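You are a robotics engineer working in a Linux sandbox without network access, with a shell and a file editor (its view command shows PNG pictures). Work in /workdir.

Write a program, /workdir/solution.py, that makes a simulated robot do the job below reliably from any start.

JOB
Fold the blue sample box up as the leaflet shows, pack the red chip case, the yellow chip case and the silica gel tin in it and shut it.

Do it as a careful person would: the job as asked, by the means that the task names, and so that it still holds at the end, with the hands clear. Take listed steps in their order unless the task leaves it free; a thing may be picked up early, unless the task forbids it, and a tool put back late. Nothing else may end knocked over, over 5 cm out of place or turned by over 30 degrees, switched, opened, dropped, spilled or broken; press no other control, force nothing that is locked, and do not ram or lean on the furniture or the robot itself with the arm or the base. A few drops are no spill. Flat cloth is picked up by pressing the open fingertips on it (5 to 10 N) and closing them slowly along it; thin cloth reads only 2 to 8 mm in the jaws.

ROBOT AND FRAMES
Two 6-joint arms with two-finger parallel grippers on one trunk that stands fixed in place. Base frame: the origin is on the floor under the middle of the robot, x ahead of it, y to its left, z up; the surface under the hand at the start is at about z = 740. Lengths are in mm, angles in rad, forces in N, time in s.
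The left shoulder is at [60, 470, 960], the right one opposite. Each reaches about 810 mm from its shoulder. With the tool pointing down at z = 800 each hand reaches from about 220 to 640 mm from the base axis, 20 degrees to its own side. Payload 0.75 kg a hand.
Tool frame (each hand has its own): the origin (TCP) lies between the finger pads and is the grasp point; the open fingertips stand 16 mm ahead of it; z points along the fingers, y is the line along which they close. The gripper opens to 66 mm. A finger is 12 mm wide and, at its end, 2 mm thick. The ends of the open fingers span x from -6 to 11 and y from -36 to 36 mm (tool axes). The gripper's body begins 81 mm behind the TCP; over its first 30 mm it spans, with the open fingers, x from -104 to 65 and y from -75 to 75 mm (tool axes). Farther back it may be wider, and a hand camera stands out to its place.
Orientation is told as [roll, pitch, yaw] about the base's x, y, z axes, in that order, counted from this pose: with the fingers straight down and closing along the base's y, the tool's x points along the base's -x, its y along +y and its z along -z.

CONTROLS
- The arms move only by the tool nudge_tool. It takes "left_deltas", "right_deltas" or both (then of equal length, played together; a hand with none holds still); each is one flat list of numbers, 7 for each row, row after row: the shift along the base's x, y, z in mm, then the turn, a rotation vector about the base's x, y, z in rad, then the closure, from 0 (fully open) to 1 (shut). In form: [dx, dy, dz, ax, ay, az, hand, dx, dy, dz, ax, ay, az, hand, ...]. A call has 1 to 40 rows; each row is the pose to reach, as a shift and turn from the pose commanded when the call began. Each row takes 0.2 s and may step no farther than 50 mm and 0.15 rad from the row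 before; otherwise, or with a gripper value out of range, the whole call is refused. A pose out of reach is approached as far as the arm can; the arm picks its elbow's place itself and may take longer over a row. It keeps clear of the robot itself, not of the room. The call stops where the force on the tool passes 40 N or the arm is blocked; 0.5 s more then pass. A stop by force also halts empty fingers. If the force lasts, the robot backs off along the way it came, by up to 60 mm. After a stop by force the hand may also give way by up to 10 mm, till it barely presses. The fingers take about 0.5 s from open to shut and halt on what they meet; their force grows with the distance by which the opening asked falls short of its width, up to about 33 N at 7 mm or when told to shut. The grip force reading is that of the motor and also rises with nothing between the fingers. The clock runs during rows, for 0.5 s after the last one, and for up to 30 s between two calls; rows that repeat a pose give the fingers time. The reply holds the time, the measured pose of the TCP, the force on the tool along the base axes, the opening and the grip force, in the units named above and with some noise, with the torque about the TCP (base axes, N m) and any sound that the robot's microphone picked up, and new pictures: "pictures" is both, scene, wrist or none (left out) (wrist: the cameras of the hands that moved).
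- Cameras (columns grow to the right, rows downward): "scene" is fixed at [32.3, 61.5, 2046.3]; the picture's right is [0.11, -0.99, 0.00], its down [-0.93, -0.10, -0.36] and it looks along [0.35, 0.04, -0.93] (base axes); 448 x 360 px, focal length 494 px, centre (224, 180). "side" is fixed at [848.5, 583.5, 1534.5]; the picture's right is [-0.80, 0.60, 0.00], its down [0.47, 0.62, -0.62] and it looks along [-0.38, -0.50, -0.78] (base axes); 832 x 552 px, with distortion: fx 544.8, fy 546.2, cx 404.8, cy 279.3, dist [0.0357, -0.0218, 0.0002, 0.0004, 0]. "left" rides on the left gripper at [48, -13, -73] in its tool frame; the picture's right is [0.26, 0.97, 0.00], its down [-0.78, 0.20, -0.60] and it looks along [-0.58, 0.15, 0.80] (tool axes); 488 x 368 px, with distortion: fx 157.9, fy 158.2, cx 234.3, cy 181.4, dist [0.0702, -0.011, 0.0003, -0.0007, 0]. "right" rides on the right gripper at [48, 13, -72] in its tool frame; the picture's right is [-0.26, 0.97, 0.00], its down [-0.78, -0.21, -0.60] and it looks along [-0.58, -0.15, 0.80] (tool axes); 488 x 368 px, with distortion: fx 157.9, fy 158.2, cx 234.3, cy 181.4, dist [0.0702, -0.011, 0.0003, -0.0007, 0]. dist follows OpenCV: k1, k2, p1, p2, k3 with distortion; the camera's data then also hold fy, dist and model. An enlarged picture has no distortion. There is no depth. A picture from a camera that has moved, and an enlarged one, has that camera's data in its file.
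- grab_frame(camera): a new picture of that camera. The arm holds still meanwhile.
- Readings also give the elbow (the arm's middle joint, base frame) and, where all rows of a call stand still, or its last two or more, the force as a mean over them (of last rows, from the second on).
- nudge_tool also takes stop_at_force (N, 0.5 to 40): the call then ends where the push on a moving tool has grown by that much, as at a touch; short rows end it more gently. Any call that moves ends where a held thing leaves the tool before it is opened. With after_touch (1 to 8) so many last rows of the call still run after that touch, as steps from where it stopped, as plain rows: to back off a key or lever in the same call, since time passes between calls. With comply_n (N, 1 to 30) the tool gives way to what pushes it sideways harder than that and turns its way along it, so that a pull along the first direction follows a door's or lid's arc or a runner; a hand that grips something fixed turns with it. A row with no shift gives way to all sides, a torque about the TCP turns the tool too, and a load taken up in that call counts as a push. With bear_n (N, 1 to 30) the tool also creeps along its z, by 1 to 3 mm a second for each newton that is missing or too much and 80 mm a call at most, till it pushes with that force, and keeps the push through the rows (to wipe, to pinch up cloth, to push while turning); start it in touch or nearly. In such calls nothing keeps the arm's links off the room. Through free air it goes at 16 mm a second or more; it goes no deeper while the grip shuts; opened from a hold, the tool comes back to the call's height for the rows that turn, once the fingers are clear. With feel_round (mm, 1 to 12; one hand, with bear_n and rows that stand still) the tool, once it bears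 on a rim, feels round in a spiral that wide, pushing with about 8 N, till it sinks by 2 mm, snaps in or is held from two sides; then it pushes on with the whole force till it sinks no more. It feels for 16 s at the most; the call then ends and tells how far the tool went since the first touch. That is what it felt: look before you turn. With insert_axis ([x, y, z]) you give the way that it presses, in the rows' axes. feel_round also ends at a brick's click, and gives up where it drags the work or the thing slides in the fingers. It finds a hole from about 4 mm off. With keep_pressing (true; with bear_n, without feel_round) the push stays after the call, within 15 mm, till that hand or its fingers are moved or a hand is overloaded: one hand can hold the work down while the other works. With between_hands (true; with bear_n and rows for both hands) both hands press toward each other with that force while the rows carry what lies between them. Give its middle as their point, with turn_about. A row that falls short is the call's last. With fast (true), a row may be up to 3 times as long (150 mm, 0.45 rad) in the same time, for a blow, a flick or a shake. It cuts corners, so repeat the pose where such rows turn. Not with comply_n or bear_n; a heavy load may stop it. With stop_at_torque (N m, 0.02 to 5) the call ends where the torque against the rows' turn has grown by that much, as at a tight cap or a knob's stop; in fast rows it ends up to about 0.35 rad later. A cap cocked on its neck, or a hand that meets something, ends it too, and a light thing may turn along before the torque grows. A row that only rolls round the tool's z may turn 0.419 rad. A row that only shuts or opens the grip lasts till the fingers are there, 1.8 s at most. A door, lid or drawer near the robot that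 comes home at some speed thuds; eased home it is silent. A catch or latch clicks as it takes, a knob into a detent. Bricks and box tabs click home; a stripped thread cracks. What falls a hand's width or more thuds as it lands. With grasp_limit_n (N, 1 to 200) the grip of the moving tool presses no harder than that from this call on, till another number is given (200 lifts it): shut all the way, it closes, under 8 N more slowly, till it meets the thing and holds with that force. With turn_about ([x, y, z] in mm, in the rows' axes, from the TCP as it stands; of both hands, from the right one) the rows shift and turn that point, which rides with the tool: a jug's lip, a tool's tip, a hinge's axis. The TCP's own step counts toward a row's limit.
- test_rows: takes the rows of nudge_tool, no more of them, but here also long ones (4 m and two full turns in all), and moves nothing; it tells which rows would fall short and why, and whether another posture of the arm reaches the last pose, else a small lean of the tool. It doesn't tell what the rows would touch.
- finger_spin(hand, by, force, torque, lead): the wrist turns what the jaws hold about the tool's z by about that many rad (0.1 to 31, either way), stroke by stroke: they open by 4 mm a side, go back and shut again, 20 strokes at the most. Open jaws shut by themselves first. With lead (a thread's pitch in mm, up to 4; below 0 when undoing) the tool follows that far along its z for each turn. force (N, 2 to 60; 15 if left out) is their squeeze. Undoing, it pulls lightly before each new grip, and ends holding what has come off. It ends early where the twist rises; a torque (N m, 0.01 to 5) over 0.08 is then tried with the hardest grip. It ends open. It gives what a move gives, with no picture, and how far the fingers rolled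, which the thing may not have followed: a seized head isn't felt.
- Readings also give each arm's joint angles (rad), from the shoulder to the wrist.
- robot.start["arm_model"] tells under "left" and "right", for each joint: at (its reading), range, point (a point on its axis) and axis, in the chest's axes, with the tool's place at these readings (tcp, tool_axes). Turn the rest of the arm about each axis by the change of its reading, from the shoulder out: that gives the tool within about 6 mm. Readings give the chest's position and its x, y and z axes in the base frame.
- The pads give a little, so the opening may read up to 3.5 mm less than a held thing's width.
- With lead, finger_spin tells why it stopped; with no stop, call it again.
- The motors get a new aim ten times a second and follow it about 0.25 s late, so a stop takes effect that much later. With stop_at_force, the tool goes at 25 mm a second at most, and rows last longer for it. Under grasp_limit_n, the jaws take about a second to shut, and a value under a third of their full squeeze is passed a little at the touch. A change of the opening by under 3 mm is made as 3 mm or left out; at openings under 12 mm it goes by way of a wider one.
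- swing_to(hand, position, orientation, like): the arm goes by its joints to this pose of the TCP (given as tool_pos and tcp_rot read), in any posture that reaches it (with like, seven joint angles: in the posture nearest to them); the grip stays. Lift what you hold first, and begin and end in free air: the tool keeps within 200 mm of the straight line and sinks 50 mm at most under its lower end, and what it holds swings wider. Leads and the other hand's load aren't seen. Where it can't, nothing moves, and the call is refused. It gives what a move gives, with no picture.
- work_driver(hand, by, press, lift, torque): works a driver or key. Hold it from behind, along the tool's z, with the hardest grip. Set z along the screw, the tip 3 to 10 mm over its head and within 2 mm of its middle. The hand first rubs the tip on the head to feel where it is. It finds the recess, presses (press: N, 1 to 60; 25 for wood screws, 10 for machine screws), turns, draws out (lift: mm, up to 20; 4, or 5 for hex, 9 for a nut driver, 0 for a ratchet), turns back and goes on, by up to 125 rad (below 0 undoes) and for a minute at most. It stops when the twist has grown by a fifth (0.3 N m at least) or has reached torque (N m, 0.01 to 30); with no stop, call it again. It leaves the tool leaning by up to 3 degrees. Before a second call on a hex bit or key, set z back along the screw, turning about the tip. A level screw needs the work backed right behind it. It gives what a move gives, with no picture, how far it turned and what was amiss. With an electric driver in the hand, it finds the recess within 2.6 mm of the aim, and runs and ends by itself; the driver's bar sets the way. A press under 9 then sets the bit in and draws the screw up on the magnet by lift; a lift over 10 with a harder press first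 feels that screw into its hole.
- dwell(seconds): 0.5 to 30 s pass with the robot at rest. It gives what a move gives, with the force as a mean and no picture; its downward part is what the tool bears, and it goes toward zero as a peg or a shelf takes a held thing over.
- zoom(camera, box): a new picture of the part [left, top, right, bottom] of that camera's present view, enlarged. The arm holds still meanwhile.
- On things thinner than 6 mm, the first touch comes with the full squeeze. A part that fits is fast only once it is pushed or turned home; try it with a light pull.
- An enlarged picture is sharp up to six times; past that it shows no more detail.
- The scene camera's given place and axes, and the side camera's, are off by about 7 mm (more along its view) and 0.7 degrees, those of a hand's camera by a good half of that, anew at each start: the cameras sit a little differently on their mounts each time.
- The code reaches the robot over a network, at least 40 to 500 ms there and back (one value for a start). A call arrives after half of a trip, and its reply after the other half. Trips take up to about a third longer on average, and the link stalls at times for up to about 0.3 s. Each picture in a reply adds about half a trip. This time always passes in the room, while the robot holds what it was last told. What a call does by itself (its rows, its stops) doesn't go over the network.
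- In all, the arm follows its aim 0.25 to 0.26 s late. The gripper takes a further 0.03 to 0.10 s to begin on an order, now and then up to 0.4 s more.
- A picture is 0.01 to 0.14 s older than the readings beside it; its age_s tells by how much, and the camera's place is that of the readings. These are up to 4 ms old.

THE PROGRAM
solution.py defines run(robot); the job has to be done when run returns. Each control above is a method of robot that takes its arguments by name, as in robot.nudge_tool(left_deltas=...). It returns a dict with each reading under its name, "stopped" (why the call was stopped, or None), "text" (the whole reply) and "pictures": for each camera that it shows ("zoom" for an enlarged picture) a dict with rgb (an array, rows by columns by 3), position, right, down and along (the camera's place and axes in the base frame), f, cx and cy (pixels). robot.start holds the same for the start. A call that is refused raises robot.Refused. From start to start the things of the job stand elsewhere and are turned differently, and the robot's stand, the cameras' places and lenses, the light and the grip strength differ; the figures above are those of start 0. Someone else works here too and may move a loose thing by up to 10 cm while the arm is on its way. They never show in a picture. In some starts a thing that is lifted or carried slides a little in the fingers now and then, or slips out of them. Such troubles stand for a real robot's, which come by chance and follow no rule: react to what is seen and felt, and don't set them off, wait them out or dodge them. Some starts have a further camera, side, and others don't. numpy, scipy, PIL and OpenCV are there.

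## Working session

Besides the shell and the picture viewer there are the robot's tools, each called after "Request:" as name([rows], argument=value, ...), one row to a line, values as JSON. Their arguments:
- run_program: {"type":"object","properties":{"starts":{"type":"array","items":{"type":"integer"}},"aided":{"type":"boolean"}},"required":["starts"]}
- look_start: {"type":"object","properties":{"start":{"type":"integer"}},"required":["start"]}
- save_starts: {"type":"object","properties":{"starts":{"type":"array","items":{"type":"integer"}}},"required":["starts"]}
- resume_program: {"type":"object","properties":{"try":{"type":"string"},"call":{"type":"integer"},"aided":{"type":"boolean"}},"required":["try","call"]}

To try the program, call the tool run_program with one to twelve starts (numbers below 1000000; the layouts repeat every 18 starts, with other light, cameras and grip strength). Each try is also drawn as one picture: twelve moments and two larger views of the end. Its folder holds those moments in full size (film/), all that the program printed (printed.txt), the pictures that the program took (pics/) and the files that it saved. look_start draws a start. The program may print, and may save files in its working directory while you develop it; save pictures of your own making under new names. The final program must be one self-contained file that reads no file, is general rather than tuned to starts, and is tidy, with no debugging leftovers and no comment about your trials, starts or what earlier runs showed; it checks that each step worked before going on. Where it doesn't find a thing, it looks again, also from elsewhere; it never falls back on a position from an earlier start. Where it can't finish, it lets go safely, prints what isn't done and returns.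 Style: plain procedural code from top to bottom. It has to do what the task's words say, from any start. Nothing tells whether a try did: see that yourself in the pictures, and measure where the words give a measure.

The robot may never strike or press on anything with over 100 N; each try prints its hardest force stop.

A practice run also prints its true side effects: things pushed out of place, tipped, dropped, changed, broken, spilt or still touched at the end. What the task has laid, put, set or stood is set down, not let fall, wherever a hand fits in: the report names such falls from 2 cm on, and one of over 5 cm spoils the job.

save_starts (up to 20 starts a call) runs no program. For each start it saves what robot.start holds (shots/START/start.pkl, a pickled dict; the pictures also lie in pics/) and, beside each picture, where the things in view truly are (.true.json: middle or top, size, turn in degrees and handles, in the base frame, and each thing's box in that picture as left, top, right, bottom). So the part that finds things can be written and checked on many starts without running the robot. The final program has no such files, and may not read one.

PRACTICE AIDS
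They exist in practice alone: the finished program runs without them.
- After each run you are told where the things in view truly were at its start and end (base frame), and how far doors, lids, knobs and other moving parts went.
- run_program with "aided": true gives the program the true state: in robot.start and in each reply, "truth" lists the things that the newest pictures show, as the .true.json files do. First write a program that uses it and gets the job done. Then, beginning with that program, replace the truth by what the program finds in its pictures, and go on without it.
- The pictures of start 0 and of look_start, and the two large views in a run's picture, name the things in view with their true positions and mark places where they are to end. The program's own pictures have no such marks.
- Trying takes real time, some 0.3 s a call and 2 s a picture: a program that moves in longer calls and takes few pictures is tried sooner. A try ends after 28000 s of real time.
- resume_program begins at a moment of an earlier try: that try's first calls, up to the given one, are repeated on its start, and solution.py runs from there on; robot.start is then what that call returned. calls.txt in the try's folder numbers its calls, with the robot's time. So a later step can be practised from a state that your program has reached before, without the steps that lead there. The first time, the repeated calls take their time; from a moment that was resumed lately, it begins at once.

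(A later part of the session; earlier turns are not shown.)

```bash
cd /workdir; cat src/p1.py src/p2.py
```

```text
"""Folds the sample box, packs the two chip cases and the silica gel tin in it, and shuts it."""
from functools import partial
from itertools import product

import cv2
import numpy as np
from numpy import radians as rad
from scipy.ndimage import map_coordinates
from scipy.spatial import ConvexHull
from scipy.spatial.transform import Rotation

# ---------------------------------------------------------------- basics

HANDS = ("left", "right")
SIGN = {"left": 1.0, "right": -1.0}
TABLE = 740.0
DOWN = np.diag([-1.0, 1.0, -1.0])
UP = np.array([0.0, 0.0, 1.0])
TIP = np.array([3.4, 0.0, 16.0])
OPEN = 66.0
JOINTS = [0, 1, 3, 4, 5, 6]
Q_LOW = np.array([-3.05, -1.81, 0.5, -3.05, -1.83, -3.05])
Q_HIGH = np.array([3.05, 1.22, 3.1, 3.05, 2.19, 3.05])
SAG = np.array([0, 0.00276, 0.0023, 0.006, 0.008, 0])
RUB = np.array([0.002, 0.003, 0.0027, 0.002, 0.003, 0.002])
RUB_LOAD = np.array([0, 0.0016, 0.0015, 0, 0, 0])
CREEP = np.array([0.2, 0.1, 0.25, 0.2, 0.2, 0.2])
STIFF = np.array([73.0, 280, 300, 90, 140, 15])
S = {}


class Trouble(Exception):
    """A step has not gone as it should."""


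def require(condition, trouble):
    if not condition:
        raise Trouble(trouble)


def unit(v):
    v = np.asarray(v, float)
    return v / np.linalg.norm(v)


def turn(v):
    return cv2.Rodrigues(np.asarray(v, float))[0]


def turn_of(R):
    return Rotation.from_matrix(R).as_rotvec()


def rot_x(a):
    c, s = np.cos(a), np.sin(a)
    return np.array([[1, 0, 0], [0, c, -s], [0, s, c]])


def rot_y(a):
    c, s = np.cos(a), np.sin(a)
    return np.array([[c, 0, s], [0, 1, 0], [-s, 0, c]])


def rot_z(a):
    c, s = np.cos(a), np.sin(a)
    return np.array([[c, -s, 0], [s, c, 0], [0, 0, 1]])


def wrap(a):
    return (a + np.pi) % (2 * np.pi) - np.pi


# ---------------------------------------------------------------- the arms' model

def chain(hand, q):
    """Joint axes, points on them, and the TCP's place and axes."""
    m = SIGN[hand]
    shoulder = np.array([60.0, 470.0 * m, 960.0])
    upper = rot_z(-m * q[0]) @ rot_y(q[1])
    elbow = shoulder + upper @ [59.7, 0, 299.9]
    fore = upper @ rot_y(q[2])
    wrist = elbow + 299.85 * fore[:, 2]
    palm = fore @ rot_z(-m * q[3]) @ rot_y(q[4])
    R = palm @ rot_z(-m * q[5])
    axes = np.array([-m * UP, upper[:, 1], upper[:, 1], -m * fore[:, 2], palm[:, 1], -m * R[:, 2]])
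    points = np.array([shoulder, shoulder, elbow, elbow, wrist, wrist])
    return axes, points, wrist + 199.75 * R[:, 2], R


def torques(axes, points, at, force):
    return (axes * np.cross((at - points) / 1000, force)).sum(1)


def weight_torques(hand, q):
    axes, points, _, R = chain(hand, q)
    shoulder, elbow, wrist = points[1], points[2], points[4]
    masses = [(0.79, 0.25 * shoulder + 0.75 * elbow, 2), (0.73, 0.37 * elbow + 0.63 * wrist, 3),
              (0.7, wrist + R @ [-8, 0, 104], 6)]
    return sum(torques(axes, points, at, -9.81 * kg * UP) * (np.arange(6) < n) for kg, at, n in masses)


def true_pose(hand, q, errors=None, load=None):
    """Where the TCP truly is at these joint readings."""
    e = S["errors"][hand] if errors is None else errors
    load = weight_torques(hand, q) if load is None else load
    _, points, p, R = chain(hand, q + e[:6] + e[6:12] * load)
    lean = turn([e[15], e[16], 0])
    return points[0] + e[12:15] + lean @ (p - points[0]), lean @ R


def ideal_joints(hand, p, R):
    m = SIGN[hand]
    w = p - 199.75 * R[:, 2] - [60.0, 470.0 * m, 960.0]
    upper, fore, bend = np.hypot(59.7, 299.9), 299.85, np.arctan2(59.7, 299.9)
    heading = np.arctan2(w[1], w[0])
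    elbow = np.arccos(np.clip((w @ w - upper ** 2 - fore ** 2) / (2 * upper * fore), -1, 0.99))
    lift = np.arctan2(np.hypot(w[0], w[1]), w[2]) - np.arctan2(fore * np.sin(elbow), upper + fore * np.cos(elbow))
    M = (rot_z(heading) @ rot_y(lift + elbow)).T @ R
    return np.array([-m * heading, lift - bend, elbow + bend, -m * np.arctan2(M[1, 2], M[0, 2]),
                     np.arccos(np.clip(M[2, 2], -1, 1)), -m * np.arctan2(M[2, 1], -M[2, 0])])


def joints_for(hand, tip, R, q, hold=0.0):
    """The joint readings that truly put the fingertips here; hold resists changes of the wrist's joints from q."""
    start, q = q, q.copy()
    damping = np.array([3, 3, 3, hold, 3, hold]) ** 2
    for _ in range(20):
        p, turned = true_pose(hand, q)
        now = p + turned @ TIP
        miss = np.r_[tip - now, 40 * turn_of(R @ turned.T)]
        axes, points, _, _ = chain(hand, q + S["errors"][hand][:6])
        J = np.hstack([np.cross(axes, now - points), 40 * axes]).T
        H, g = J.T @ J + np.diag(damping) + np.eye(6), J.T @ miss + damping * (start - q) * (hold > 0)
        wanted = q + np.linalg.solve(H, g)
        allowed = np.clip(wanted, Q_LOW, Q_HIGH)
        wall = 1e9 * np.eye(6)[np.abs(wanted - allowed).argmax()] * (wanted != allowed)
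        step = np.linalg.solve(H + np.diag(wall), g + wall * (allowed - q))
        q = np.clip(q + step * min(1, 0.4 / (np.abs(step).max() + 1e-9)), Q_LOW, Q_HIGH)
        if np.abs(step).max() < 2e-4:
            break
    return q, np.linalg.norm(miss)


def posture(hand, tip, R):
    """The joints for this pose, with the wrist bent the usual way."""
    return joints_for(hand, tip, R, np.clip(ideal_joints(hand, tip - R @ TIP, R), Q_LOW, Q_HIGH), 2.0)[0]


def reach_with(hand, tip, q):
    """Puts the fingertips here by the first three joints alone."""
    q = q.copy()
    for _ in range(12):
        p, R = true_pose(hand, q)
        axes, points, _, _ = chain(hand, q)
        J = np.cross(axes[:3], p + R @ TIP - points[:3]).T
        step = np.linalg.solve(J.T @ J + 900 * np.eye(3), J.T @ (tip - p - R @ TIP))
        q[:3] = np.clip(q[:3] + step, Q_LOW[:3], Q_HIGH[:3])
        if np.abs(step).max() < 2e-4:
            break
    return q


# ---------------------------------------------------------------- moving

def read_pose(reply, hand):
    R = Rotation.from_euler("xyz", reply[hand + "_tcp_rot"]).as_matrix() @ DOWN
    return np.array(reply[hand + "_tool_pos"], float), R


def take(reply):
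    """Notes a reply's readings, with the joint angles sharpened by the finer reading of the TCP."""
    for hand in HANDS:
        if hand + "_joint angles" in reply:
            q = np.array(reply[hand + "_joint angles"], float)[JOINTS]
            axes, points, p, _ = chain(hand, q)
            J = np.cross(axes, p - points).T
            miss = np.array(reply[hand + "_tool_pos"]) - p
            S["q"][hand] = q + J.T @ np.linalg.solve(J @ J.T + 300 ** 2 * np.eye(3), miss)
            S["gap"][hand] = reply[hand + "_finger_gap"]
    S["clicks"] += str(reply.get("heard")).count("click")
    return reply


def order(control, **arguments):
    try:
        return take(getattr(S["robot"], control)(**arguments))
    except S["robot"].Refused as refusal:
        raise Trouble(f"{control} was refused: {refusal}") from refusal


def tip_now(hand):
    p, R = true_pose(hand, S["q"][hand])
    return p + R @ TIP, R


def aim_for(hand, q, way, push):
    """The joint aim that brings the soft, rubbing joints to q, coming this way and pushing so."""
    load = weight_torques(hand, q)
    axes, points, p, R = chain(hand, q)
    return (q - SAG * load + way * (RUB + RUB_LOAD * np.abs(load))
            + torques(axes, points, p + R @ TIP, push) / STIFF)


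def anchor(hand):
    """Takes the robot's command to be the one that keeps the hand where it is."""
    S["aim"][hand], S["push"][hand] = chain(hand, aim_for(hand, S["q"][hand], 0, np.zeros(3)))[2:], np.zeros(3)


def send(aims, grips, **options):
    """Plays joint aims (one list a hand) as rows of nudge_tool."""
    hands = list(aims)
    rows = {h: [] for h in hands}
    last = {h: S["aim"][h] for h in hands}
    for k in range(len(aims[hands[0]])):
        legs = {}
        for h in hands:
            (p0, R0), last[h] = last[h], chain(h, aims[h][k])[2:]
            legs[h] = (p0, R0, last[h][0] - p0, turn_of(last[h][1] @ R0.T))
        parts = 1 + int(max(max(np.linalg.norm(leg[2]) / 49, np.linalg.norm(leg[3]) / 0.145) for leg in legs.values()))
        for h, (p0, R0, shift, swing) in legs.items():
            rows[h] += [(p0 + shift * t, turn(swing * t) @ R0, grips[h][k]) for t in np.arange(1, parts + 1) / parts]
    total = len(rows[hands[0]])
    size = int(np.ceil(total / np.ceil(total / 40)))
    for first in range(0, total, size):
        call, ends = {k: v for k, v in options.items() if k != "pictures" or first + size >= total}, {}
        for h in hands:
            p0, R0 = S["aim"][h]
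            flat = []
            for p, R, grip in rows[h][first:first + size]:
                flat += [*(p - p0), *turn_of(R @ R0.T), grip]
            call[h + "_deltas"], ends[h] = [float(v) for v in flat], ((p, R), grip)
        reply = order("nudge_tool", **call)
        for h in hands:
            S["aim"][h], S["grip"][h] = ends[h]
        cut_short = reply["stopped"] or next((key for key in reply if "out of reach" in key), None)
        if cut_short:
            for h in HANDS if reply["stopped"] else hands:
                anchor(h)
                if h in hands and S["grip"][h] < 1:
                    S["grip"][h] = max(1 - S["gap"][h] / OPEN, 0)
            raise Trouble(cut_short)
    return reply


def play(paths, rest=1, **options):
    """Follows paths of (joints, grip, push), one a hand, making up for sag and friction."""
    count = max(len(path) for path in paths.values())
    aims, grips = {h: [] for h in paths}, {h: [] for h in paths}
    before = {h: (S["q"][h], S["grip"][h], S["push"][h]) for h in paths}
    ways = {h: np.zeros(6) for h in paths}

    def add(states):
        for h, (q, grip, push) in states.items():
            aims[h].append(aim_for(h, q, ways[h], push))
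            grips[h].append(grip)
    for k in range(count + rest):
        here = {h: path[min(k, len(path) - 1)] for h, path in paths.items()}
        old = ways
        ways = {h: np.clip((1 - CREEP) * old[h] + (here[h][0] - before[h][0]) / 0.001, -1, 1) for h in paths}
        if any(np.abs(ways[h] - old[h])[:3].max() > 0.9 for h in paths):
            add(before)
        add(here)
        before = here
    ways = {h: np.zeros(6) for h in paths}
    add(before)
    for h in paths:
        p, R = true_pose(h, before[h][0])
        S["goal"][h], S["push"][h] = (p + R @ TIP, R), before[h][2]
    return send(aims, grips, **options)


def to(p, R=None, gap=None, push=(0, 0, 0), step=30, free=False):
    """A way point for the point between the fingertips, step mm a row; a free move turns the wrist joint by joint."""
    return {"p": np.asarray(p, float), "R": R, "gap": gap, "push": np.asarray(push, float), "step": step, "free": free}


def leg(hand, start, w, least):
    """The joints, grip, push and pose of each row from this start to a way point."""
    q, grip, push, p, R = start
    R1 = R if w["R"] is None else w["R"]
    grip1 = grip if w["gap"] is None else float(np.clip(1 - w["gap"] / OPEN, 0, 1))
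    q0, q1 = q, posture(hand, w["p"], R1) if w["free"] else q
    swing, rows = turn_of(R1 @ R.T), []
    n = int(0.99 + max(least, np.linalg.norm(w["p"] - p) / w["step"], np.linalg.norm(swing) / min(0.125, 0.015 * w["step"]),
                       np.abs(q1 - q0).max() / 0.2, np.linalg.norm(w["push"] - push) / 2.5, abs(grip1 - grip) * 3))
    for t in np.arange(1, n + 1) / n:
        pose = p + (w["p"] - p) * t, turn(swing * t) @ R
        if w["free"]:
            q = reach_with(hand, pose[0], np.r_[q[:3], (q0 + (q1 - q0) * t)[3:]])
        else:
            q, miss = joints_for(hand, *pose, q, 8.0)
            require(miss < 15, f"a place is out of the {hand} hand's reach")
        rows.append((q, grip + (grip1 - grip) * t, push + (w["push"] - push) * t, *pose))
    return rows


def move(routes, **options):
    """Takes the hands through their way points; they reach their first, their second and so on together."""
    paths = {h: [(S["q"][h], S["grip"][h], S["push"][h], *tip_now(h))] for h in routes}
    for k in range(max(len(route) for route in routes.values())):
        going = [h for h in routes if k < len(routes[h])]
        rows = max(len(leg(h, paths[h][-1], routes[h][k], 1)) for h in going)
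        for h in going:
            paths[h] += leg(h, paths[h][-1], routes[h][k], rows)
    reply = play({h: [row[:3] for row in path[1:]] for h, path in paths.items()}, **options)
    for h, route in routes.items():
        if route[-1]["free"] and has_missed(h):
            anchor(h)
    return reply


def has_missed(hand):
    (goal, R_goal), (p, R) = S["goal"][hand], tip_now(hand)
    return np.linalg.norm(p - goal) > 3 or np.linalg.norm(turn_of(R @ R_goal.T)) > 0.04


def attitude(heading, tilt, roll):
    """Tool axes: leaning tilt degrees from straight down toward heading, then rolled about the fingers."""
    return rot_z(np.radians(heading)) @ rot_y(-np.radians(tilt)) @ DOWN @ rot_z(np.radians(roll))


def swing(hand, q):
    p, R = chain(hand, q)[2:]
    like = np.insert(q, 2, 0.0)
    order("swing_to", hand=hand, position=p.tolist(), like=like.tolist(),
          orientation=Rotation.from_matrix(R @ DOWN).as_euler("xyz").tolist())
    S["aim"][hand], S["push"][hand] = (p, R), np.zeros(3)


# ---------------------------------------------------------------- the box's model
# Box frame: origin under the middle of the floor panel, v toward the lid, z up, and u across,
# from the side of the hand nearer the lid ("-") to that of the hand nearer the front ("+").

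CARD = 2.7
SLOTS = np.array([[(27 * s, -78.5, CARD), (63 * s, -78.5, CARD)] for s in (-1, 1)])


def both_halves(half):
    return half + [(-u, v) for u, v in half[::-1]]


def make_panels():
    """name, parent, a point of the crease, the crease's axis, outline in the flat blank."""
    panels = [
        ("floor", None, (0, 0), (1, 0), both_halves([(81.5, -86.6), (81.5, 86.6)])),
        ("front", "floor", (0, -86.6), (-1, 0), both_halves([(81.5, -86.6), (83.1, -92), (83.1, -137.6)])),
        ("top", "front", (0, -137.6), (-1, 0), both_halves([(78.7, -137.6), (78.5, -144.4)])),
        ("inner", "top", (0, -144.4), (-1, 0),
         both_halves([(78.5, -144.4), (75, -192), (63, -192), (60, -195), (30, -195), (27, -192)])),
        ("back", "floor", (0, 86.6), (1, 0), both_halves([(81.5, 86.6), (81.5, 137.5)])),
        ("lid", "back", (0, 137.5), (1, 0), both_halves([(77.8, 137.5), (77.8, 300.4)])),
        ("flap", "lid", (0, 300.4), (1, 0), both_halves([(72, 300.4), (60.2, 342)]))]
    wing = [(77, 143.8), (85.7, 145.4), (93.5, 150.5), (103, 160.6), (111.7, 174), (120.1, 190.7), (120.1, 276), (77, 293)]
    ear = [(84.8, 83.2), (84.8, 141.5), (120.2, 141.5), (130.6, 121.5), (130.6, 83.2)]
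    for s, tag in ((-1, "-"), (1, "+")):
        panels += [
            ("side" + tag, "floor", (81.5 * s, 0), (0, -s),
             [(u * s, v) for u, v in [(81.5, -83.2), (132.7, -83.2), (132.7, 83.2), (81.5, 83.2)]]),
            ("front_ear" + tag, "side" + tag, (0, -83.2), (-1, 0), [(u * s, -v) for u, v in ear]),
< truncated lines 360-463 >
FINGER_FACES = ConvexHull(FINGER).equations
BODY_FACES = {hand: [ConvexHull(piece).equations for piece in BODY[hand]] for hand in HANDS}
STAND = block((100, 140, 180), np.arange(-650, 651, 15), (770, 835))


def arm_hulls(hand, q, gap):
    """Convex pieces of the gripper, the two fingers first, and of the arm."""
    p, R = true_pose(hand, q)
    pieces = [(FINGER + [0, gap / 2, 0]) * [1, s, 1] for s in (1, -1)] + BODY[hand]
    points = chain(hand, q + S["errors"][hand][:6])[1] + S["errors"][hand][12:15]
    cube = block((-28, 28), (-28, 28), (-28, 28))
    return [piece @ R.T + p for piece in pieces] + [np.vstack([cube + points[2], cube + points[4]]),
                                                    np.vstack([1.5 * cube + points[1], 1.5 * cube + points[2]])]


def ease(hand, tip, R, near=STAND[:1], gap=None):
    """The least margin of a pose to the arm's limits and to these points; with a gap, the fingers count too."""
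    p = tip - R @ TIP
    q = np.degrees(ideal_joints(hand, p, R))
    stretch = np.linalg.norm(p - 199.75 * R[:, 2] - [60, 470 * SIGN[hand], 960])
    least = min((600 - stretch) / 1.5, 1.5 * (q[4] - 10), 2 * (122 - q[4]), 172 - np.abs(q[[2, 3, 5]]).max(), 2 * (68 - q[1]),
                (np.vstack(BODY[hand]) @ R[2]).min() + p[2] - TABLE)
    if least < -10:
        return least
    local = (np.vstack([STAND, near]) - p) @ R
    local = local[np.linalg.norm(local, axis=1) < 260]
    rooms = [(local, faces, 0) for faces in BODY_FACES[hand]]
    if gap is not None:
        rooms.append((np.column_stack([local[:, 0], np.abs(local[:, 1]) - gap / 2, local[:, 2]]), FINGER_FACES, 8))
    return min([least] + [(points @ faces[:, :3].T + faces[:, 3]).max(1).min(initial=99) + extra for points, faces, extra in rooms])


# ---------------------------------------------------------------- pictures

def make_view(name, picture):
    """A picture without distortion, with all that is needed to place its camera."""
    rgb, f = picture["rgb"], picture["f"]
    if "dist" in picture:
        K = np.array([[f, 0, picture["cx"] - 0.5], [0, picture.get("fy", f), picture["cy"] - 0.5], [0, 0, 1]])
        ideal = K.copy()
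        ideal[1, 1] = f
        maps = cv2.initUndistortRectifyMap(K, np.asarray(picture["dist"], float), None, ideal, rgb.shape[1::-1], cv2.CV_32FC1)
        rgb = cv2.remap(rgb, *maps, cv2.INTER_CUBIC)
    U, _, V = np.linalg.svd(np.column_stack([picture[k] for k in ("right", "down", "along")]))
    rgb = cv2.GaussianBlur(rgb.astype(np.float32), (0, 0), 0.7)
    return {"name": name, "rgb": rgb, "blue": rgb[..., 2] - rgb[..., 0], "bright": rgb.mean(2),
            "f": f, "centre": np.array([picture["cx"], picture["cy"]]) - 0.5,
            "read": (np.array(picture["position"], float), U @ V), "q": dict(S["q"]), "gap": dict(S["gap"]),
            "load": weight_torques(name, S["q"][name]) if name in HANDS else None}


def views_of(reply):
    return [make_view(name, picture) for name, picture in reply["pictures"].items()]


def scene():
    return make_view("scene", order("grab_frame", camera="scene")["pictures"]["scene"])


def scene_around(points, margin):
    """An enlarged picture of the scene camera that holds these points."""
    wide = S["wide"]
    camera = camera_of(wide)
    px = project(wide, camera, points)
    pad = margin * wide["f"] / np.linalg.norm(np.mean(points, 0) - camera[0])
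    size = np.array(wide["rgb"].shape[1::-1], float)
    low = np.clip(px.min(0) - pad, 0, size - 40)
    high = np.clip(px.max(0) + pad, low + 40, size)
    reply = order("zoom", camera="scene", box=[float(v) for v in (*low, *high)])
    return make_view("scene", reply["pictures"]["zoom"])


def camera_of(view, errors=None):
    """The camera's true place and axes."""
    name, (at, axes) = view["name"], view["read"]
    e = S["errors"][name] if errors is None else errors
    if name not in HANDS:
        return at + e[:3], turn(e[3:]) @ axes
    p0, R0 = chain(name, view["q"][name])[2:]
    p, R = true_pose(name, view["q"][name], e, view["load"])
    return p + R @ (R0.T @ (at - p0) + e[17:20]), R @ turn(e[20:23]) @ R0.T @ axes


def project(view, camera, points):
    local = (np.atleast_2d(points) - camera[0]) @ camera[1]
    return view["centre"] + view["f"] * local[:, :2] / np.maximum(local[:, 2:], 1e-3)


def robot_mask(view, camera):
    """The pixels that the arms may cover."""
    mask, near = np.zeros(view["rgb"].shape[:2], np.uint8), 12.0
    for hand in HANDS:
        hulls = arm_hulls(hand, view["q"][hand], view["gap"][hand])
        for hull in hulls[:2] if hand == view["name"] else hulls:
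            local = (hull - camera[0]) @ camera[1]
            ahead, behind = local[local[:, 2] >= near], local[local[:, 2] < near]
            local = np.array(list(ahead) + [a + (b - a) * (a[2] - near) / (a[2] - b[2]) for a in ahead for b in behind])
            if len(local) > 2:
                px = np.round(view["centre"] + view["f"] * local[:, :2] / local[:, 2:]).astype(np.int32)
                cv2.fillPoly(mask, [cv2.convexHull(px)], 1)
    return cv2.dilate(mask, np.ones((5, 5), np.uint8))


def sample(image, px, fill=0.0, order=1):
    return map_coordinates(image, [px[..., 1], px[..., 0]], order=order, cval=fill)


def is_blue(blue, bright):
    return blue > 12 + 0.12 * bright


def plan_of(view, image, xs, ys, z=TABLE):
    """The picture as it lies on a level plane: rows along x, columns along y."""
    X, Y = np.meshgrid(xs, ys, indexing="ij")
    px = project(view, camera_of(view), np.column_stack([X.ravel(), Y.ravel(), np.full(X.size, z)]))
    px = np.clip(px, -99, 9999).reshape(*X.shape, 2).astype(np.float32)
    return cv2.remap(image, px[..., 0], px[..., 1], cv2.INTER_LINEAR)


# ---------------------------------------------------------------- finding the box

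def model_edges(view, camera, box, inner):
    """Where the box's blue should end in a view: at its outline and, if inner, at the brown cut edges within it."""
    frames = panel_frames(box)
    world, face = placed(frames, RIM_PANEL, RIM_AT), frames[0][RIM_PANEL][:, :, 2]
    out = np.einsum("nij,nj->ni", frames[0][RIM_PANEL], RIM_OUT)
    depth = (world - camera[0]) @ camera[1][:, 2]
    pixel, along = np.maximum(depth, 20) / view["f"], np.cross(out, face)
    across = np.cross(along, world - camera[0])
    sight = np.linalg.norm(across, axis=1) / np.linalg.norm(world - camera[0], axis=1)
    across /= np.linalg.norm(across, axis=1)[:, None] + 1e-9
    cut = RIM_CUT & (((camera[0] - world) * out).sum(1) > 0)
    slant, spread = (face * across).sum(1), (out * across).sum(1)
    seen = (depth > 20) & (sight > 0.4) & (first_hit(frames, camera[0], world + 0.8 * out) > -4)
    found = []
    for way in (1, -1):
        side = np.where(cut, -1, 1) * way * np.sign(slant)
        corner = world + face * (side * CARD / 2)[:, None]
        def card(mm):
            return np.isfinite(first_hit(frames, camera[0], corner + across * (way * mm)[:, None]))
        outline = (way * spread > 0.12) & ~card(1 + 2 * pixel) & ~card(3.5 + 3 * pixel)
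        stripe = inner & cut & (CARD * np.abs(slant) > 1.8 * pixel) & card(-1.5 - pixel)
        for i in np.flatnonzero(seen & (outline | stripe)):
            found.append([RIM_PANEL[i], *(RIM_AT[i] + [0, 0, side[i] * CARD / 2]), *corner[i], *along[i], *(way * across[i]), outline[i]])
    found = np.array(found).reshape(-1, 14)
    px = project(view, camera, found[:, 4:7])
    normal = (project(view, camera, found[:, 4:7] + found[:, 7:10]) - px)[:, ::-1] * [1, -1]
    normal *= np.sign(((project(view, camera, found[:, 4:7] + found[:, 10:13]) - px) * normal).sum(1))[:, None]
    return found[:, 0].astype(int), found[:, 1:4], px, normal / (np.linalg.norm(normal, axis=1)[:, None] + 1e-9), found[:, 13] > 0


def find_edges(view, camera, box, reach):
    """Matches the model's edges with the places where the picture's blue ends, within reach pixels."""
    panel, flat, px, normal, outline = model_edges(view, camera, box, reach <= 8)
    steps = np.arange(-reach - 3, reach + 3.01, 0.5)
    line = px[:, None] + steps[None, :, None] * normal[:, None]
    blue, bright = sample(view["blue"], line), sample(view["bright"], line)
    hidden = sample(robot_mask(view, camera), line, 1, 0)
    beyond = np.where(outline[:, None], blue[:, 12:], np.minimum(blue[:, 9:-3], blue[:, 11:-1]))
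    good = (is_blue(blue[:, :-12], bright[:, :-12]) & (beyond < 0.45 * blue[:, :-12])
            & (bright[:, 12:] > 0.45 * bright[:, :-12]) & (hidden[:, 12:] + hidden[:, :-12] == 0))
    drop = np.where(good, blue[:, 4:-8] - blue[:, 8:-4], 0)
    best, rows = (drop * (1 - 0.5 * np.abs(steps[6:-6]) / reach)).argmax(1), np.arange(len(px))
    found = (drop[rows, best] > 6) & (best > 0) & (best < drop.shape[1] - 1)
    near = np.clip(best[:, None] + np.arange(-3, 4), 0, drop.shape[1] - 1)
    weight = np.maximum(drop[rows[:, None], near] - 0.5 * drop[rows, best][:, None], 0) + 1e-9
    shift = (weight * steps[6:-6][near]).sum(1) / weight.sum(1)
    return {"panel": panel[found], "flat": flat[found], "normal": normal[found], "px": (px + shift[:, None] * normal)[found],
            "sought": panel[hidden[:, len(steps) // 2] == 0]}


def fit_edges(views, start, spread, unpack, reaches):
    """Robust least squares over the values that unpack(view, x) turns into a camera and a box.
    Also gives, for each panel, how many edge points were met and how many were sought."""
    x = start.copy()
    for reach in reaches:
        edges, slopes = [find_edges(view, *unpack(view, x), reach) for view in views], []
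        for view, e in zip(views, edges):
            def misses(y):
                camera, box = unpack(view, y)
                return ((project(view, camera, placed(panel_frames(box), e["panel"], e["flat"])) - e["px"]) * e["normal"]).sum(1)
            r = misses(x)
            J = np.zeros((len(r), len(x)))
            for i in view["uses"][spread[view["uses"]] > 0]:
                J[:, i] = (misses(x + 0.01 * spread * (np.arange(len(x)) == i)) - r) / 0.01
            slopes.append((r, J))
        r, J = np.concatenate([s[0] for s in slopes]), np.vstack([s[1] for s in slopes])
        prior = np.divide(x - start, spread, out=np.zeros(len(x)), where=spread > 0)
        step = np.zeros(len(x))
        for _ in range(6):
            w = 1 / (1 + ((r + J @ step) / (0.3 * reach)) ** 2) / (0.5 * reach) ** 2
            step = -np.linalg.solve(J.T @ (J * w[:, None]) + np.eye(len(x)), J.T @ (w * r) + prior)
        x += step * spread
    met = np.concatenate([e["panel"] for e in edges])[np.abs(r + J @ step) < 1.3]
    return x, np.bincount(met, minlength=len(PANELS)), np.bincount(np.concatenate([e["sought"] for e in edges]), minlength=len(PANELS))


def search_box(view, box):
    """Tries all places and turns of the box, folded as given, on the blue of a view from above."""
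    cell, half = 4.0, 95
    xs, ys = np.arange(230 - half * cell, 680 + half * cell, cell), np.arange(-400 - half * cell, 400 + half * cell, cell)
    score = np.where(is_blue(view["blue"], view["bright"]), 1, -1).astype(np.float32) * (robot_mask(view, camera_of(view)) == 0)
    plan, eye, best = plan_of(view, score, xs, ys), camera_of(view)[0] - [420, 0, TABLE], (-np.inf, box)
    for yaw in rad(np.arange(0, 360, 3)):
        shape = np.zeros((2 * half + 1,) * 2, np.uint8)
        for hull in box_hulls(np.r_[0, 0, yaw, box[3:]]):
            shadow = eye + (hull - [0, 0, TABLE] - eye) * eye[2] / (eye[2] + TABLE - hull[:, 2:])
            cv2.fillPoly(shape, [np.round(shadow[:, 1::-1] / cell + half).astype(np.int32)], 1)
        pattern = 2.0 * shape - cv2.dilate(shape, np.ones((11, 11), np.uint8))
        match = cv2.matchTemplate(plan, pattern.astype(np.float32), cv2.TM_CCORR) / np.abs(pattern).sum()
        i, j = np.unravel_index(match.argmax(), match.shape)
        if match[i, j] > best[0]:
            best = (match[i, j], np.r_[xs[i + half], ys[j + half], yaw, box[3:]])
    return best[1]


def likeness(view):
    """Gives a measure of how well a state of the box explains a view's blue and the brown cut edges within it."""
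    camera = camera_of(view)
    tint = view["blue"] / (view["bright"] + 15)
    filled = cv2.morphologyEx(tint, cv2.MORPH_CLOSE, np.ones((9, 9), np.uint8))
    clear = (robot_mask(view, camera) == 0) & (view["bright"] > 6)
    area = (np.where(cv2.dilate(filled, np.ones((3, 3), np.uint8)) > 0.3, 1, -1) * clear).astype(np.float32)
    stripes = cv2.GaussianBlur(np.clip((np.minimum(filled, 0.6 * filled) - tint - 0.08) / 0.3, 0, 1) * clear, (0, 0), 1.5)

    def pixels(points):
        return [np.round(8 * np.clip(project(view, camera, points), -999, 999)).astype(np.int32)]

    def measure(hulls, slots):
        drawn = np.zeros(area.shape, np.uint8)
        for hull in sorted(hulls, key=lambda hull: -np.linalg.norm(hull.mean(0) - camera[0])):
            cv2.fillPoly(drawn, pixels(hull), 1, shift=3)
            cv2.polylines(drawn, pixels(hull), True, 2, 2, shift=3)
        for slot in slots:
            cv2.polylines(drawn, pixels(slot), False, 2, 6, shift=3)
        return area[drawn > 0].sum() + 6 * stripes[drawn == 2].sum()
    return measure


def search_folds(views, guess, loose):
    """Tries all angles of the loose folds, one by one, and small shifts of the whole box."""
    measures, each = [likeness(view) for view in views], np.eye(len(guess))
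    angles, most = rad(np.arange(-36, 101, 4)), rad([92 if panel[0] == "back" else 110 for panel in PANELS[1:]])

    def score(box):
        hulls, slots = box_hulls(box), SLOTS @ rot_z(box[2]).T + [*box[:2], TABLE]
        return (sum(measure(hulls, slots) for measure in measures) - 100 * np.minimum(np.abs(box - guess)[3:], 0.5).sum()
                - 1e5 * np.maximum(box[3:] - most, 0).sum())
    box = guess
    for _ in range(3):
        for i in loose:
            ways = [each[i]] + [each[i] - each[j] for j in loose if PANELS[j - 2][1] == PANELS[i - 2][0]]
            box = max([box] + [box + (angle - box[i]) * way for angle in angles for way in ways], key=score)
        for way in (3 * each[0], 3 * each[1], 0.02 * each[2]):
            box = max((box + k * way for k in range(-6, 7)), key=score)
    return box


def fit_all(views, box, box_spread, spreads, reaches):
    """Fits the box and, as far as their spreads let them, the errors of the cameras and arms."""
    ends = np.cumsum([len(box)] + [len(s) for s in spreads.values()])
    span = {name: slice(a, b) for name, a, b in zip(spreads, ends, ends[1:])}
    for view in views:
        view["uses"] = np.r_[0:len(box), span[view["name"]]]
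    x, met, sought = fit_edges(views, np.concatenate([box] + [S["errors"][name] for name in spreads]),
                               np.concatenate([box_spread, *spreads.values()]),
                               lambda view, x: (camera_of(view, x[span[view["name"]]]), x[:len(box)]), reaches)
    return x[:len(box)], {name: x[span[name]] for name in spreads}, met, sought
```

```bash
cd /workdir; sed -n 28,140p src/p2.py
```

```text
            ("side" + tag, "floor", (81.5 * s, 0), (0, -s),
             [(u * s, v) for u, v in [(81.5, -83.2), (132.7, -83.2), (132.7, 83.2), (81.5, 83.2)]]),
            ("front_ear" + tag, "side" + tag, (0, -83.2), (-1, 0), [(u * s, -v) for u, v in ear]),
            ("back_ear" + tag, "side" + tag, (0, 83.2), (1, 0), [(u * s, v) for u, v in ear]),
            ("wing" + tag, "lid", (77 * s, 0), (0, -s), [(u * s, v) for u, v in wing])]
    return panels


PANELS = make_panels()
PART = {panel[0]: i for i, panel in enumerate(PANELS)}


def make_blank():
    """The flat blank as a picture of panel numbers, 1 mm a pixel, with the origin at (400, 400)."""
    blank = np.full((801, 801), 99, np.uint8)
    for i, panel in enumerate(PANELS):
        cv2.fillPoly(blank, [np.round(np.array(panel[4])[:, ::-1] + 400).astype(np.int32)], i)
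    return blank


BLANK = make_blank()


def panel_at(flat):
    cell = np.clip(np.round(flat[..., :2] + 400), 0, 800).astype(int)
    return BLANK[cell[..., 0], cell[..., 1]]


def make_rim():
    """Points along the panels' outlines: panel, place, outward direction."""
    rim = []
    for i, panel in enumerate(PANELS):
        poly = np.array(panel[4], float)
        sense = np.sign(cv2.contourArea(poly.astype(np.float32), True))
        for a, b in zip(poly, np.roll(poly, -1, 0)):
            length = np.linalg.norm(b - a)
            if length > 7:
                d = (b - a) / length
                for t in np.linspace(1.5, length - 1.5, 2 * max(1, int(length / 6)) + 1)[1::2]:
                    rim.append([i, *(a + d * t), CARD / 2, sense * d[1], -sense * d[0], 0])
    rim = np.array(rim)
    return rim[:, 0].astype(int), rim[:, 1:4], rim[:, 4:7]


RIM_PANEL, RIM_AT, RIM_OUT = make_rim()
RIM_CUT = panel_at(RIM_AT + 1.5 * RIM_OUT) == 99


def panel_frames(box):
    """box = x, y, yaw and the fold of each panel after the floor; gives each panel's turn and shift."""
    Rs, ts = [rot_z(box[2]) * [S["mirror"], 1, 1]], [np.array([box[0], box[1], TABLE])]
    for i, (_, parent, at, axis, _) in enumerate(PANELS[1:], 1):
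        Q = rot_x(axis[0] * box[2 + i]) if axis[0] else rot_y(axis[1] * box[2 + i])
        pivot = np.array([*at, CARD / 2])
        Rs.append(Rs[PART[parent]] @ Q)
        ts.append(ts[PART[parent]] + Rs[PART[parent]] @ (pivot - Q @ pivot))
    return np.array(Rs), np.array(ts)


def placed(frames, panels, flat):
    """Points of the flat blank, carried along by their panels."""
    return np.einsum("nij,nj->ni", frames[0][panels], flat) + frames[1][panels]


def rim_points(box):
    return placed(panel_frames(box), RIM_PANEL, RIM_AT)


def box_hulls(box):
    Rs, ts = panel_frames(box)
    return [np.array([[u, v, CARD / 2] for u, v in panel[4]]) @ R.T + t for panel, R, t in zip(PANELS, Rs, ts)]


def first_hit(frames, eye, points):
    """How far beyond each point the sight line through it first meets the card; below 0 where it is hidden."""
    length = np.linalg.norm(points - eye, axis=1)
    origins = np.einsum("pi,pij->pj", eye - frames[1], frames[0])[:, None]
    rays = np.einsum("ni,pij->pnj", (points - eye) / length[:, None], frames[0])
    far = (CARD / 2 - origins[..., 2]) / (rays[..., 2] + 1e-9)
    hits = (panel_at(origins + far[..., None] * rays) == np.arange(len(PANELS))[:, None]) & (far > 0)
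    return np.where(hits, far, np.inf).min(0) - length


def named(name):
    """The places in the box's state of the folds with this name; without its sign it means both."""
    return [2 + i for part, i in PART.items() if name in (part, part.rstrip("+-"))]


def folds(name):
    return np.degrees(S["box"][named(name)])


def expect(s=0, **angles):
    """Notes how the folds should stand now: on both sides, or on side s alone."""
    for name, angle in angles.items():
        S["box"][named(name + ("", "+", "-")[s])] = rad(angle)


# ---------------------------------------------------------------- the hands' shape and room

def block(xs, ys, zs):
    return np.array(list(product(xs, ys, zs)), float)


FINGER = np.vstack([block((-2, 9), (0, 2), (16,)), block((-27, 28), (3, 23), (-45,)), block((-22, 22), (5, 25), (-81,))])
BODY = {hand: [block((-24, 24), (-75, 75), (-81, -115)), block((20, 63), np.array([-13, 13]) - 13 * SIGN[hand], (-64, -92)),
               block((-106, -20), (-22, 22), (-84, -135)), block((-30, 30), (-30, 30), (-115, -220))] for hand in HANDS}
FINGER_FACES = ConvexHull(FINGER).equations
BODY_FACES = {hand: [ConvexHull(piece).equations for piece in BODY[hand]] for hand in HANDS}
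STAND = block((100, 140, 180), np.arange(-650, 651, 15), (770, 835))


def arm_hulls(hand, q, gap):
```

```bash
cd /workdir; cat src/p3.py src/p4.py
```

```text
# ---------------------------------------------------------------- the work frame

def roles():
    """The hand nearer the lid and the hand nearer the front."""
    return HANDS[::S["mirror"]]


def station(x, y, yaw):
    """A place to work on the box, told for a lid on the robot's left and mirrored for one on its right."""
    return np.array([x, y * S["mirror"], rad(yaw) if S["mirror"] > 0 else np.pi - rad(yaw)])


def way_to(goal, count):
    here = S["box"][:3]
    return here + np.linspace(0, 1, count)[:, None] * np.r_[goal[:2] - here[:2], wrap(goal[2] - here[2])]


def lay(place=None, z=0, pitch=0, roll=0, about=(0, 0, 0)):
    """Sets the work frame: the box here or at this place, raised by z, its front up by pitch and its "-" side by roll."""
    x, y, yaw = S["box"][:3] if place is None else place
    flat = rot_z(yaw) * [S["mirror"], 1, 1]
    axes = flat @ rot_x(-rad(pitch)) @ rot_y(rad(roll))
    S["frame"] = np.array([x, y, TABLE + z]) + (flat - axes) @ about, axes


def D(u, v, z):
    """A direction in the work frame."""
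    return S["frame"][1] @ [u, v, z]


def B(u, v, z):
    """A point in the work frame."""
    return S["frame"][0] + D(u, v, z)


def tool(z, x):
    y = unit(np.cross(z, x))
    return np.column_stack([np.cross(y, unit(z)), y, unit(z)])


def A(heading, tilt, roll):
    """An attitude in the work frame."""
    R = attitude(heading, tilt, roll)
    return tool(D(*R[:, 2]), D(*R[:, 0]))


def cos_sin(degrees):
    return np.cos(rad(degrees)), np.sin(rad(degrees))


# ---------------------------------------------------------------- looking

ARM_SPREAD = np.r_[0.02, 0.02, 0.02, 0.05, 0.05, 0.05, 0, 0.001, 0.003, 0.005, 0.005, 0, 8, 8, 6, 0.008, 0.008,
                   2, 2, 2, 0.006, 0.006, 0.006]
FIRST_SPREADS = {"scene": np.r_[6, 6, 8, 0.01, 0.01, 0.01], "left": ARM_SPREAD, "right": ARM_SPREAD}
NO_ERRORS = {name: 0 * spread for name, spread in FIRST_SPREADS.items()}
LATER_SPREADS = {"scene": np.zeros(6), **{hand: np.r_[np.zeros(17), 1.5, 1.5, 1.5, 0.005, 0.005, 0.005] for hand in HANDS}}


def aside(hand):
    return np.array([290, 350 * SIGN[hand], TABLE + 225]), attitude(-70 * SIGN[hand], 8, 0)


def withdraw(hand):
    """Straight up, and then aside."""
    p = tip_now(hand)[0]
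    return [to([p[0], p[1], max(p[2], TABLE + 160)], step=35, free=True), to(*aside(hand), OPEN, step=45, free=True)]


def fit_box(views, guess, loose):
    loose = [i for name in loose for i in named(name)]
    spread = np.r_[5, 5, 0.04, np.zeros(len(PANELS) - 1)]
    spread[loose] = 0.1
    box, _, met, sought = fit_all(views, search_folds(views, guess, loose), spread, LATER_SPREADS, (8, 6, 4, 3, 2))
    return box, met.sum() / max(sought.sum(), 1)


def look(*loose):
    """Takes the hands aside and finds the box, and the folds named, which are only roughly known."""
    views = views_of(move({h: withdraw(h) for h in HANDS}, rest=2, pictures="wrist"))
    guess = S["box"]
    for tries_left in (3, 2, 1, 0):
        box, agreement = fit_box([scene_around(rim_points(guess), 45)] + views, guess, loose)
        settled = np.abs(rim_points(box) - rim_points(guess)).max() < 45
        if agreement > 0.5 and (settled or not tries_left):
            S["box"] = box
            return lay()
        guess = search_box(scene(), box) if agreement <= 0.5 and tries_left % 2 else box
    raise Trouble("the box is not where and how it should be")


def survey():
    """Finds the flat blank, and from views of it the errors of the arms and cameras."""
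    looks = [(-40, 150, 170, -40, 5, 0), (-50, 90, 110, -50, 20, 0), (-20, 110, 100, -95, 35, 60), (20, 120, 100, -90, 35, -50),
             (-40, 150, 90, -50, 10, -110), (-70, 140, 100, 0, 35, -60), (-60, 150, 90, -10, 30, 60), (-50, 150, 80, -50, 5, 100)]
    move({h: withdraw(h) for h in HANDS})
    S["errors"] = NO_ERRORS
    for _ in range(3):
        box = search_box(scene(), S["box"])
        S["mirror"] = 1 if np.cos(box[2]) > 0 else -1
        views = [scene_around(rim_points(box), 50)]
        x, y = np.clip(rim_points(box).mean(0)[:2], (380, -120), (500, 120))
        for dx, dy, dz, heading, tilt, roll in looks:
            views += views_of(move({h: [to([x + dx, y + dy * SIGN[h], TABLE + dz], attitude(heading * SIGN[h], tilt, roll * SIGN[h]),
                                           step=40, free=True)] for h in HANDS}, rest=2, pictures="wrist"))
        move({h: withdraw(h) for h in HANDS})
        views.append(scene_around(rim_points(box), 50))
        box, errors, met, sought = fit_all(views, box, np.r_[30, 30, 0.1, np.zeros(len(PANELS) - 1)], FIRST_SPREADS,
                                           (28, 22, 16, 10, 6, 4, 2, 2))
        if met.sum() > 0.7 * sought.sum():
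            S["box"], S["errors"] = box, errors
            return lay()
    raise Trouble("the flat box was not found")


# ---------------------------------------------------------------- finding the things to pack

THINGS = {"red chip case": 50, "yellow chip case": 50, "silica gel tin": 45}
TIN = "silica gel tin"
CELL = 2.5
XS, YS = np.arange(190, 820, CELL), np.arange(-650, 650, CELL)
GRID = np.dstack(np.meshgrid(XS, YS, indexing="ij"))
VIEWPOINTS = ((290, 350, -25), (330, 140, -60), (470, 420, -10), (470, 200, 0))
SURE = 0.6


def clear_plan(view, xs, ys, z):
    """A view on a level plane, as a share of the table's colour, and where no arm hides it."""
    plain = ~is_blue(view["blue"], view["bright"]) & (view["bright"] > 60)
    clear = plan_of(view, (1 - robot_mask(view, camera_of(view))) * (view["bright"] > 6), xs, ys, z)
    return (plan_of(view, view["rgb"] / np.median(view["rgb"][plain], 0), xs, ys, z),
            cv2.erode(clear, np.ones((3, 3), np.uint8)) > 0)


def mean_over(image, pattern):
    return cv2.filter2D(image.astype(np.float32), -1, pattern.astype(np.float32), borderType=cv2.BORDER_CONSTANT) / np.abs(pattern).sum()


def spot(view, name, xs=XS, ys=YS):
    """The place and turn at which a view best shows this thing's outline and colour, and how well."""
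    cell = xs[1] - xs[0]
    rgb, clear = clear_plan(view, xs, ys, TABLE + (17 if name == TIN else 10))
    dx, dy = np.gradient(np.log(rgb + 0.1), cell, axis=(0, 1))
    edges = ((dx + 1j * dy) ** 2).sum(2)
    edges *= clear / (np.abs(edges) + 0.02 ** 2)
    red, yellow = np.array([rgb[..., 0] - rgb[..., 1], rgb[..., :2].min(2) - rgb[..., 2]]) / (rgb.mean(2) + 0.1)
    redder = np.clip(red - np.maximum(yellow, 0), 0, 0.2) - np.clip(yellow - np.maximum(red, 0), 0, 0.2)
    x, y = np.mgrid[-int(50 / cell):int(50 / cell) + 1, -int(50 / cell):int(50 / cell) + 1] * cell
    best = -np.inf, None
    for yaw in [0] if name == TIN else rad(np.arange(0, 90, 3)):
        if name == TIN:
            out, across = np.hypot(x, y) - 22.5, np.arctan2(y, x)
        else:
            a, b = np.abs(x * np.cos(yaw) + y * np.sin(yaw)), np.abs(y * np.cos(yaw) - x * np.sin(yaw))
            out, across = np.maximum(a, b) - 24.5, yaw + np.pi / 2 * (b > a)
        line, rim, around = np.exp(-(out / 1.8) ** 2), np.abs(out) < 5, (out > 8) & (out < 14)
        score = sum(mean_over(part(edges), pattern) * np.abs(pattern).sum() / line.sum()
                    for part in (np.real, np.imag) for pattern in [part(line * np.exp(2j * across))])
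        score -= 0.4 * mean_over(np.abs(edges), around)
        if name == TIN:
            score += 2 * np.minimum(mean_over(rgb.min(2), out < -3) - mean_over(rgb.min(2), around), 0.15)
            score -= 5 * mean_over(np.abs(redder), rim) + 0.3 * mean_over(np.abs(edges), out < -4)
        else:
            score += np.clip(40 * mean_over(redder if name.startswith("red") else -redder, rim) - 0.15, -0.5, 0.3)
        i, j = np.unravel_index(score.argmax(), score.shape)
        if score[i, j] > best[0]:
            best = score[i, j], np.array([xs[i], ys[j], yaw])
    return best


def notice(name, views, *window):
    """Notes where these views show the thing, if they do."""
    score, place = max((spot(view, name, *window) for view in views), key=lambda found: found[0])
    if score > SURE:
        S["things"][name] = place
    return score > SURE


def views_over_table(x, y, heading):
    reply = move({h: withdraw(h)[:1] + [to([x, y * SIGN[h], TABLE + 225], attitude(heading * SIGN[h], 10, 0), OPEN, step=45, free=True)]
                  for h in HANDS}, rest=2, pictures="wrist")
    return views_of(reply) + [scene_around(block((200, 760), (-20 * s, 620 * s), (TABLE,)), 0) for s in (1, -1)]


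def find_thing(name):
    require(any(notice(name, views_over_table(*viewpoint)) for viewpoint in VIEWPOINTS), f"the {name} is not to be seen")
    move({h: withdraw(h) for h in HANDS})


def survey_table():
    """Finds the things, how far the bare table reaches around each place, and what may stand tall at its far end."""
    views = views_over_table(*VIEWPOINTS[1]) + views_over_table(*VIEWPOINTS[0])
    seen, edged = np.zeros((2, *GRID.shape[:2]), bool)
    for view in views:
        (rgb, clear), eye = clear_plan(view, XS, YS, TABLE), camera_of(view)[0]
        slope = np.linalg.norm(np.gradient(cv2.GaussianBlur(np.log(rgb + 0.07), (0, 0), 2), CELL, axis=(0, 1)), axis=0).max(2)
        clear = cv2.erode(clear.astype(np.uint8), np.ones((11, 11), np.uint8)) > 0
        clear &= np.linalg.norm(GRID - eye[:2], axis=2) < 1.2 * (eye[2] - TABLE)
        seen |= clear
        edged |= clear & (slope > 0.0045)
    blank = (panel_at((GRID - S["box"][:2]) @ rot_z(S["box"][2])[:2, :2]) < 99).astype(np.uint8)
    plain = cv2.morphologyEx((seen & ~edged) | cv2.dilate(blank, np.ones((15, 15), np.uint8)), cv2.MORPH_OPEN, np.ones((7, 7), np.uint8))
    parts = cv2.connectedComponents(plain, connectivity=4)[1]
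    bare = cv2.morphologyEx((parts == np.median(parts[blank > 0])).astype(np.uint8), cv2.MORPH_CLOSE, np.ones((5, 5), np.uint8))
    S["bare"] = CELL * cv2.distanceTransform(np.pad(bare & ~blank, 1), cv2.DIST_L2, 5)[1:-1, 1:-1]
    for name in THINGS:
        if not notice(name, views):
            find_thing(name)
    tall = seen & (cv2.dilate(bare, np.ones((7, 7), np.uint8)) == 0) & (GRID[..., 0] > 620) & (distance_to_things(GRID) > 60)
    S["tall"] = np.array([[x, y, TABLE + z] for x, y in GRID[::6, ::6][tall[::6, ::6]] for z in (50, 85, 120, 155)]).reshape(-1, 3)


def distance_to_things(places, but=None):
    return np.min([np.linalg.norm(places - place[:2], axis=-1) for name, place in S["things"].items() if name != but], axis=0)
```

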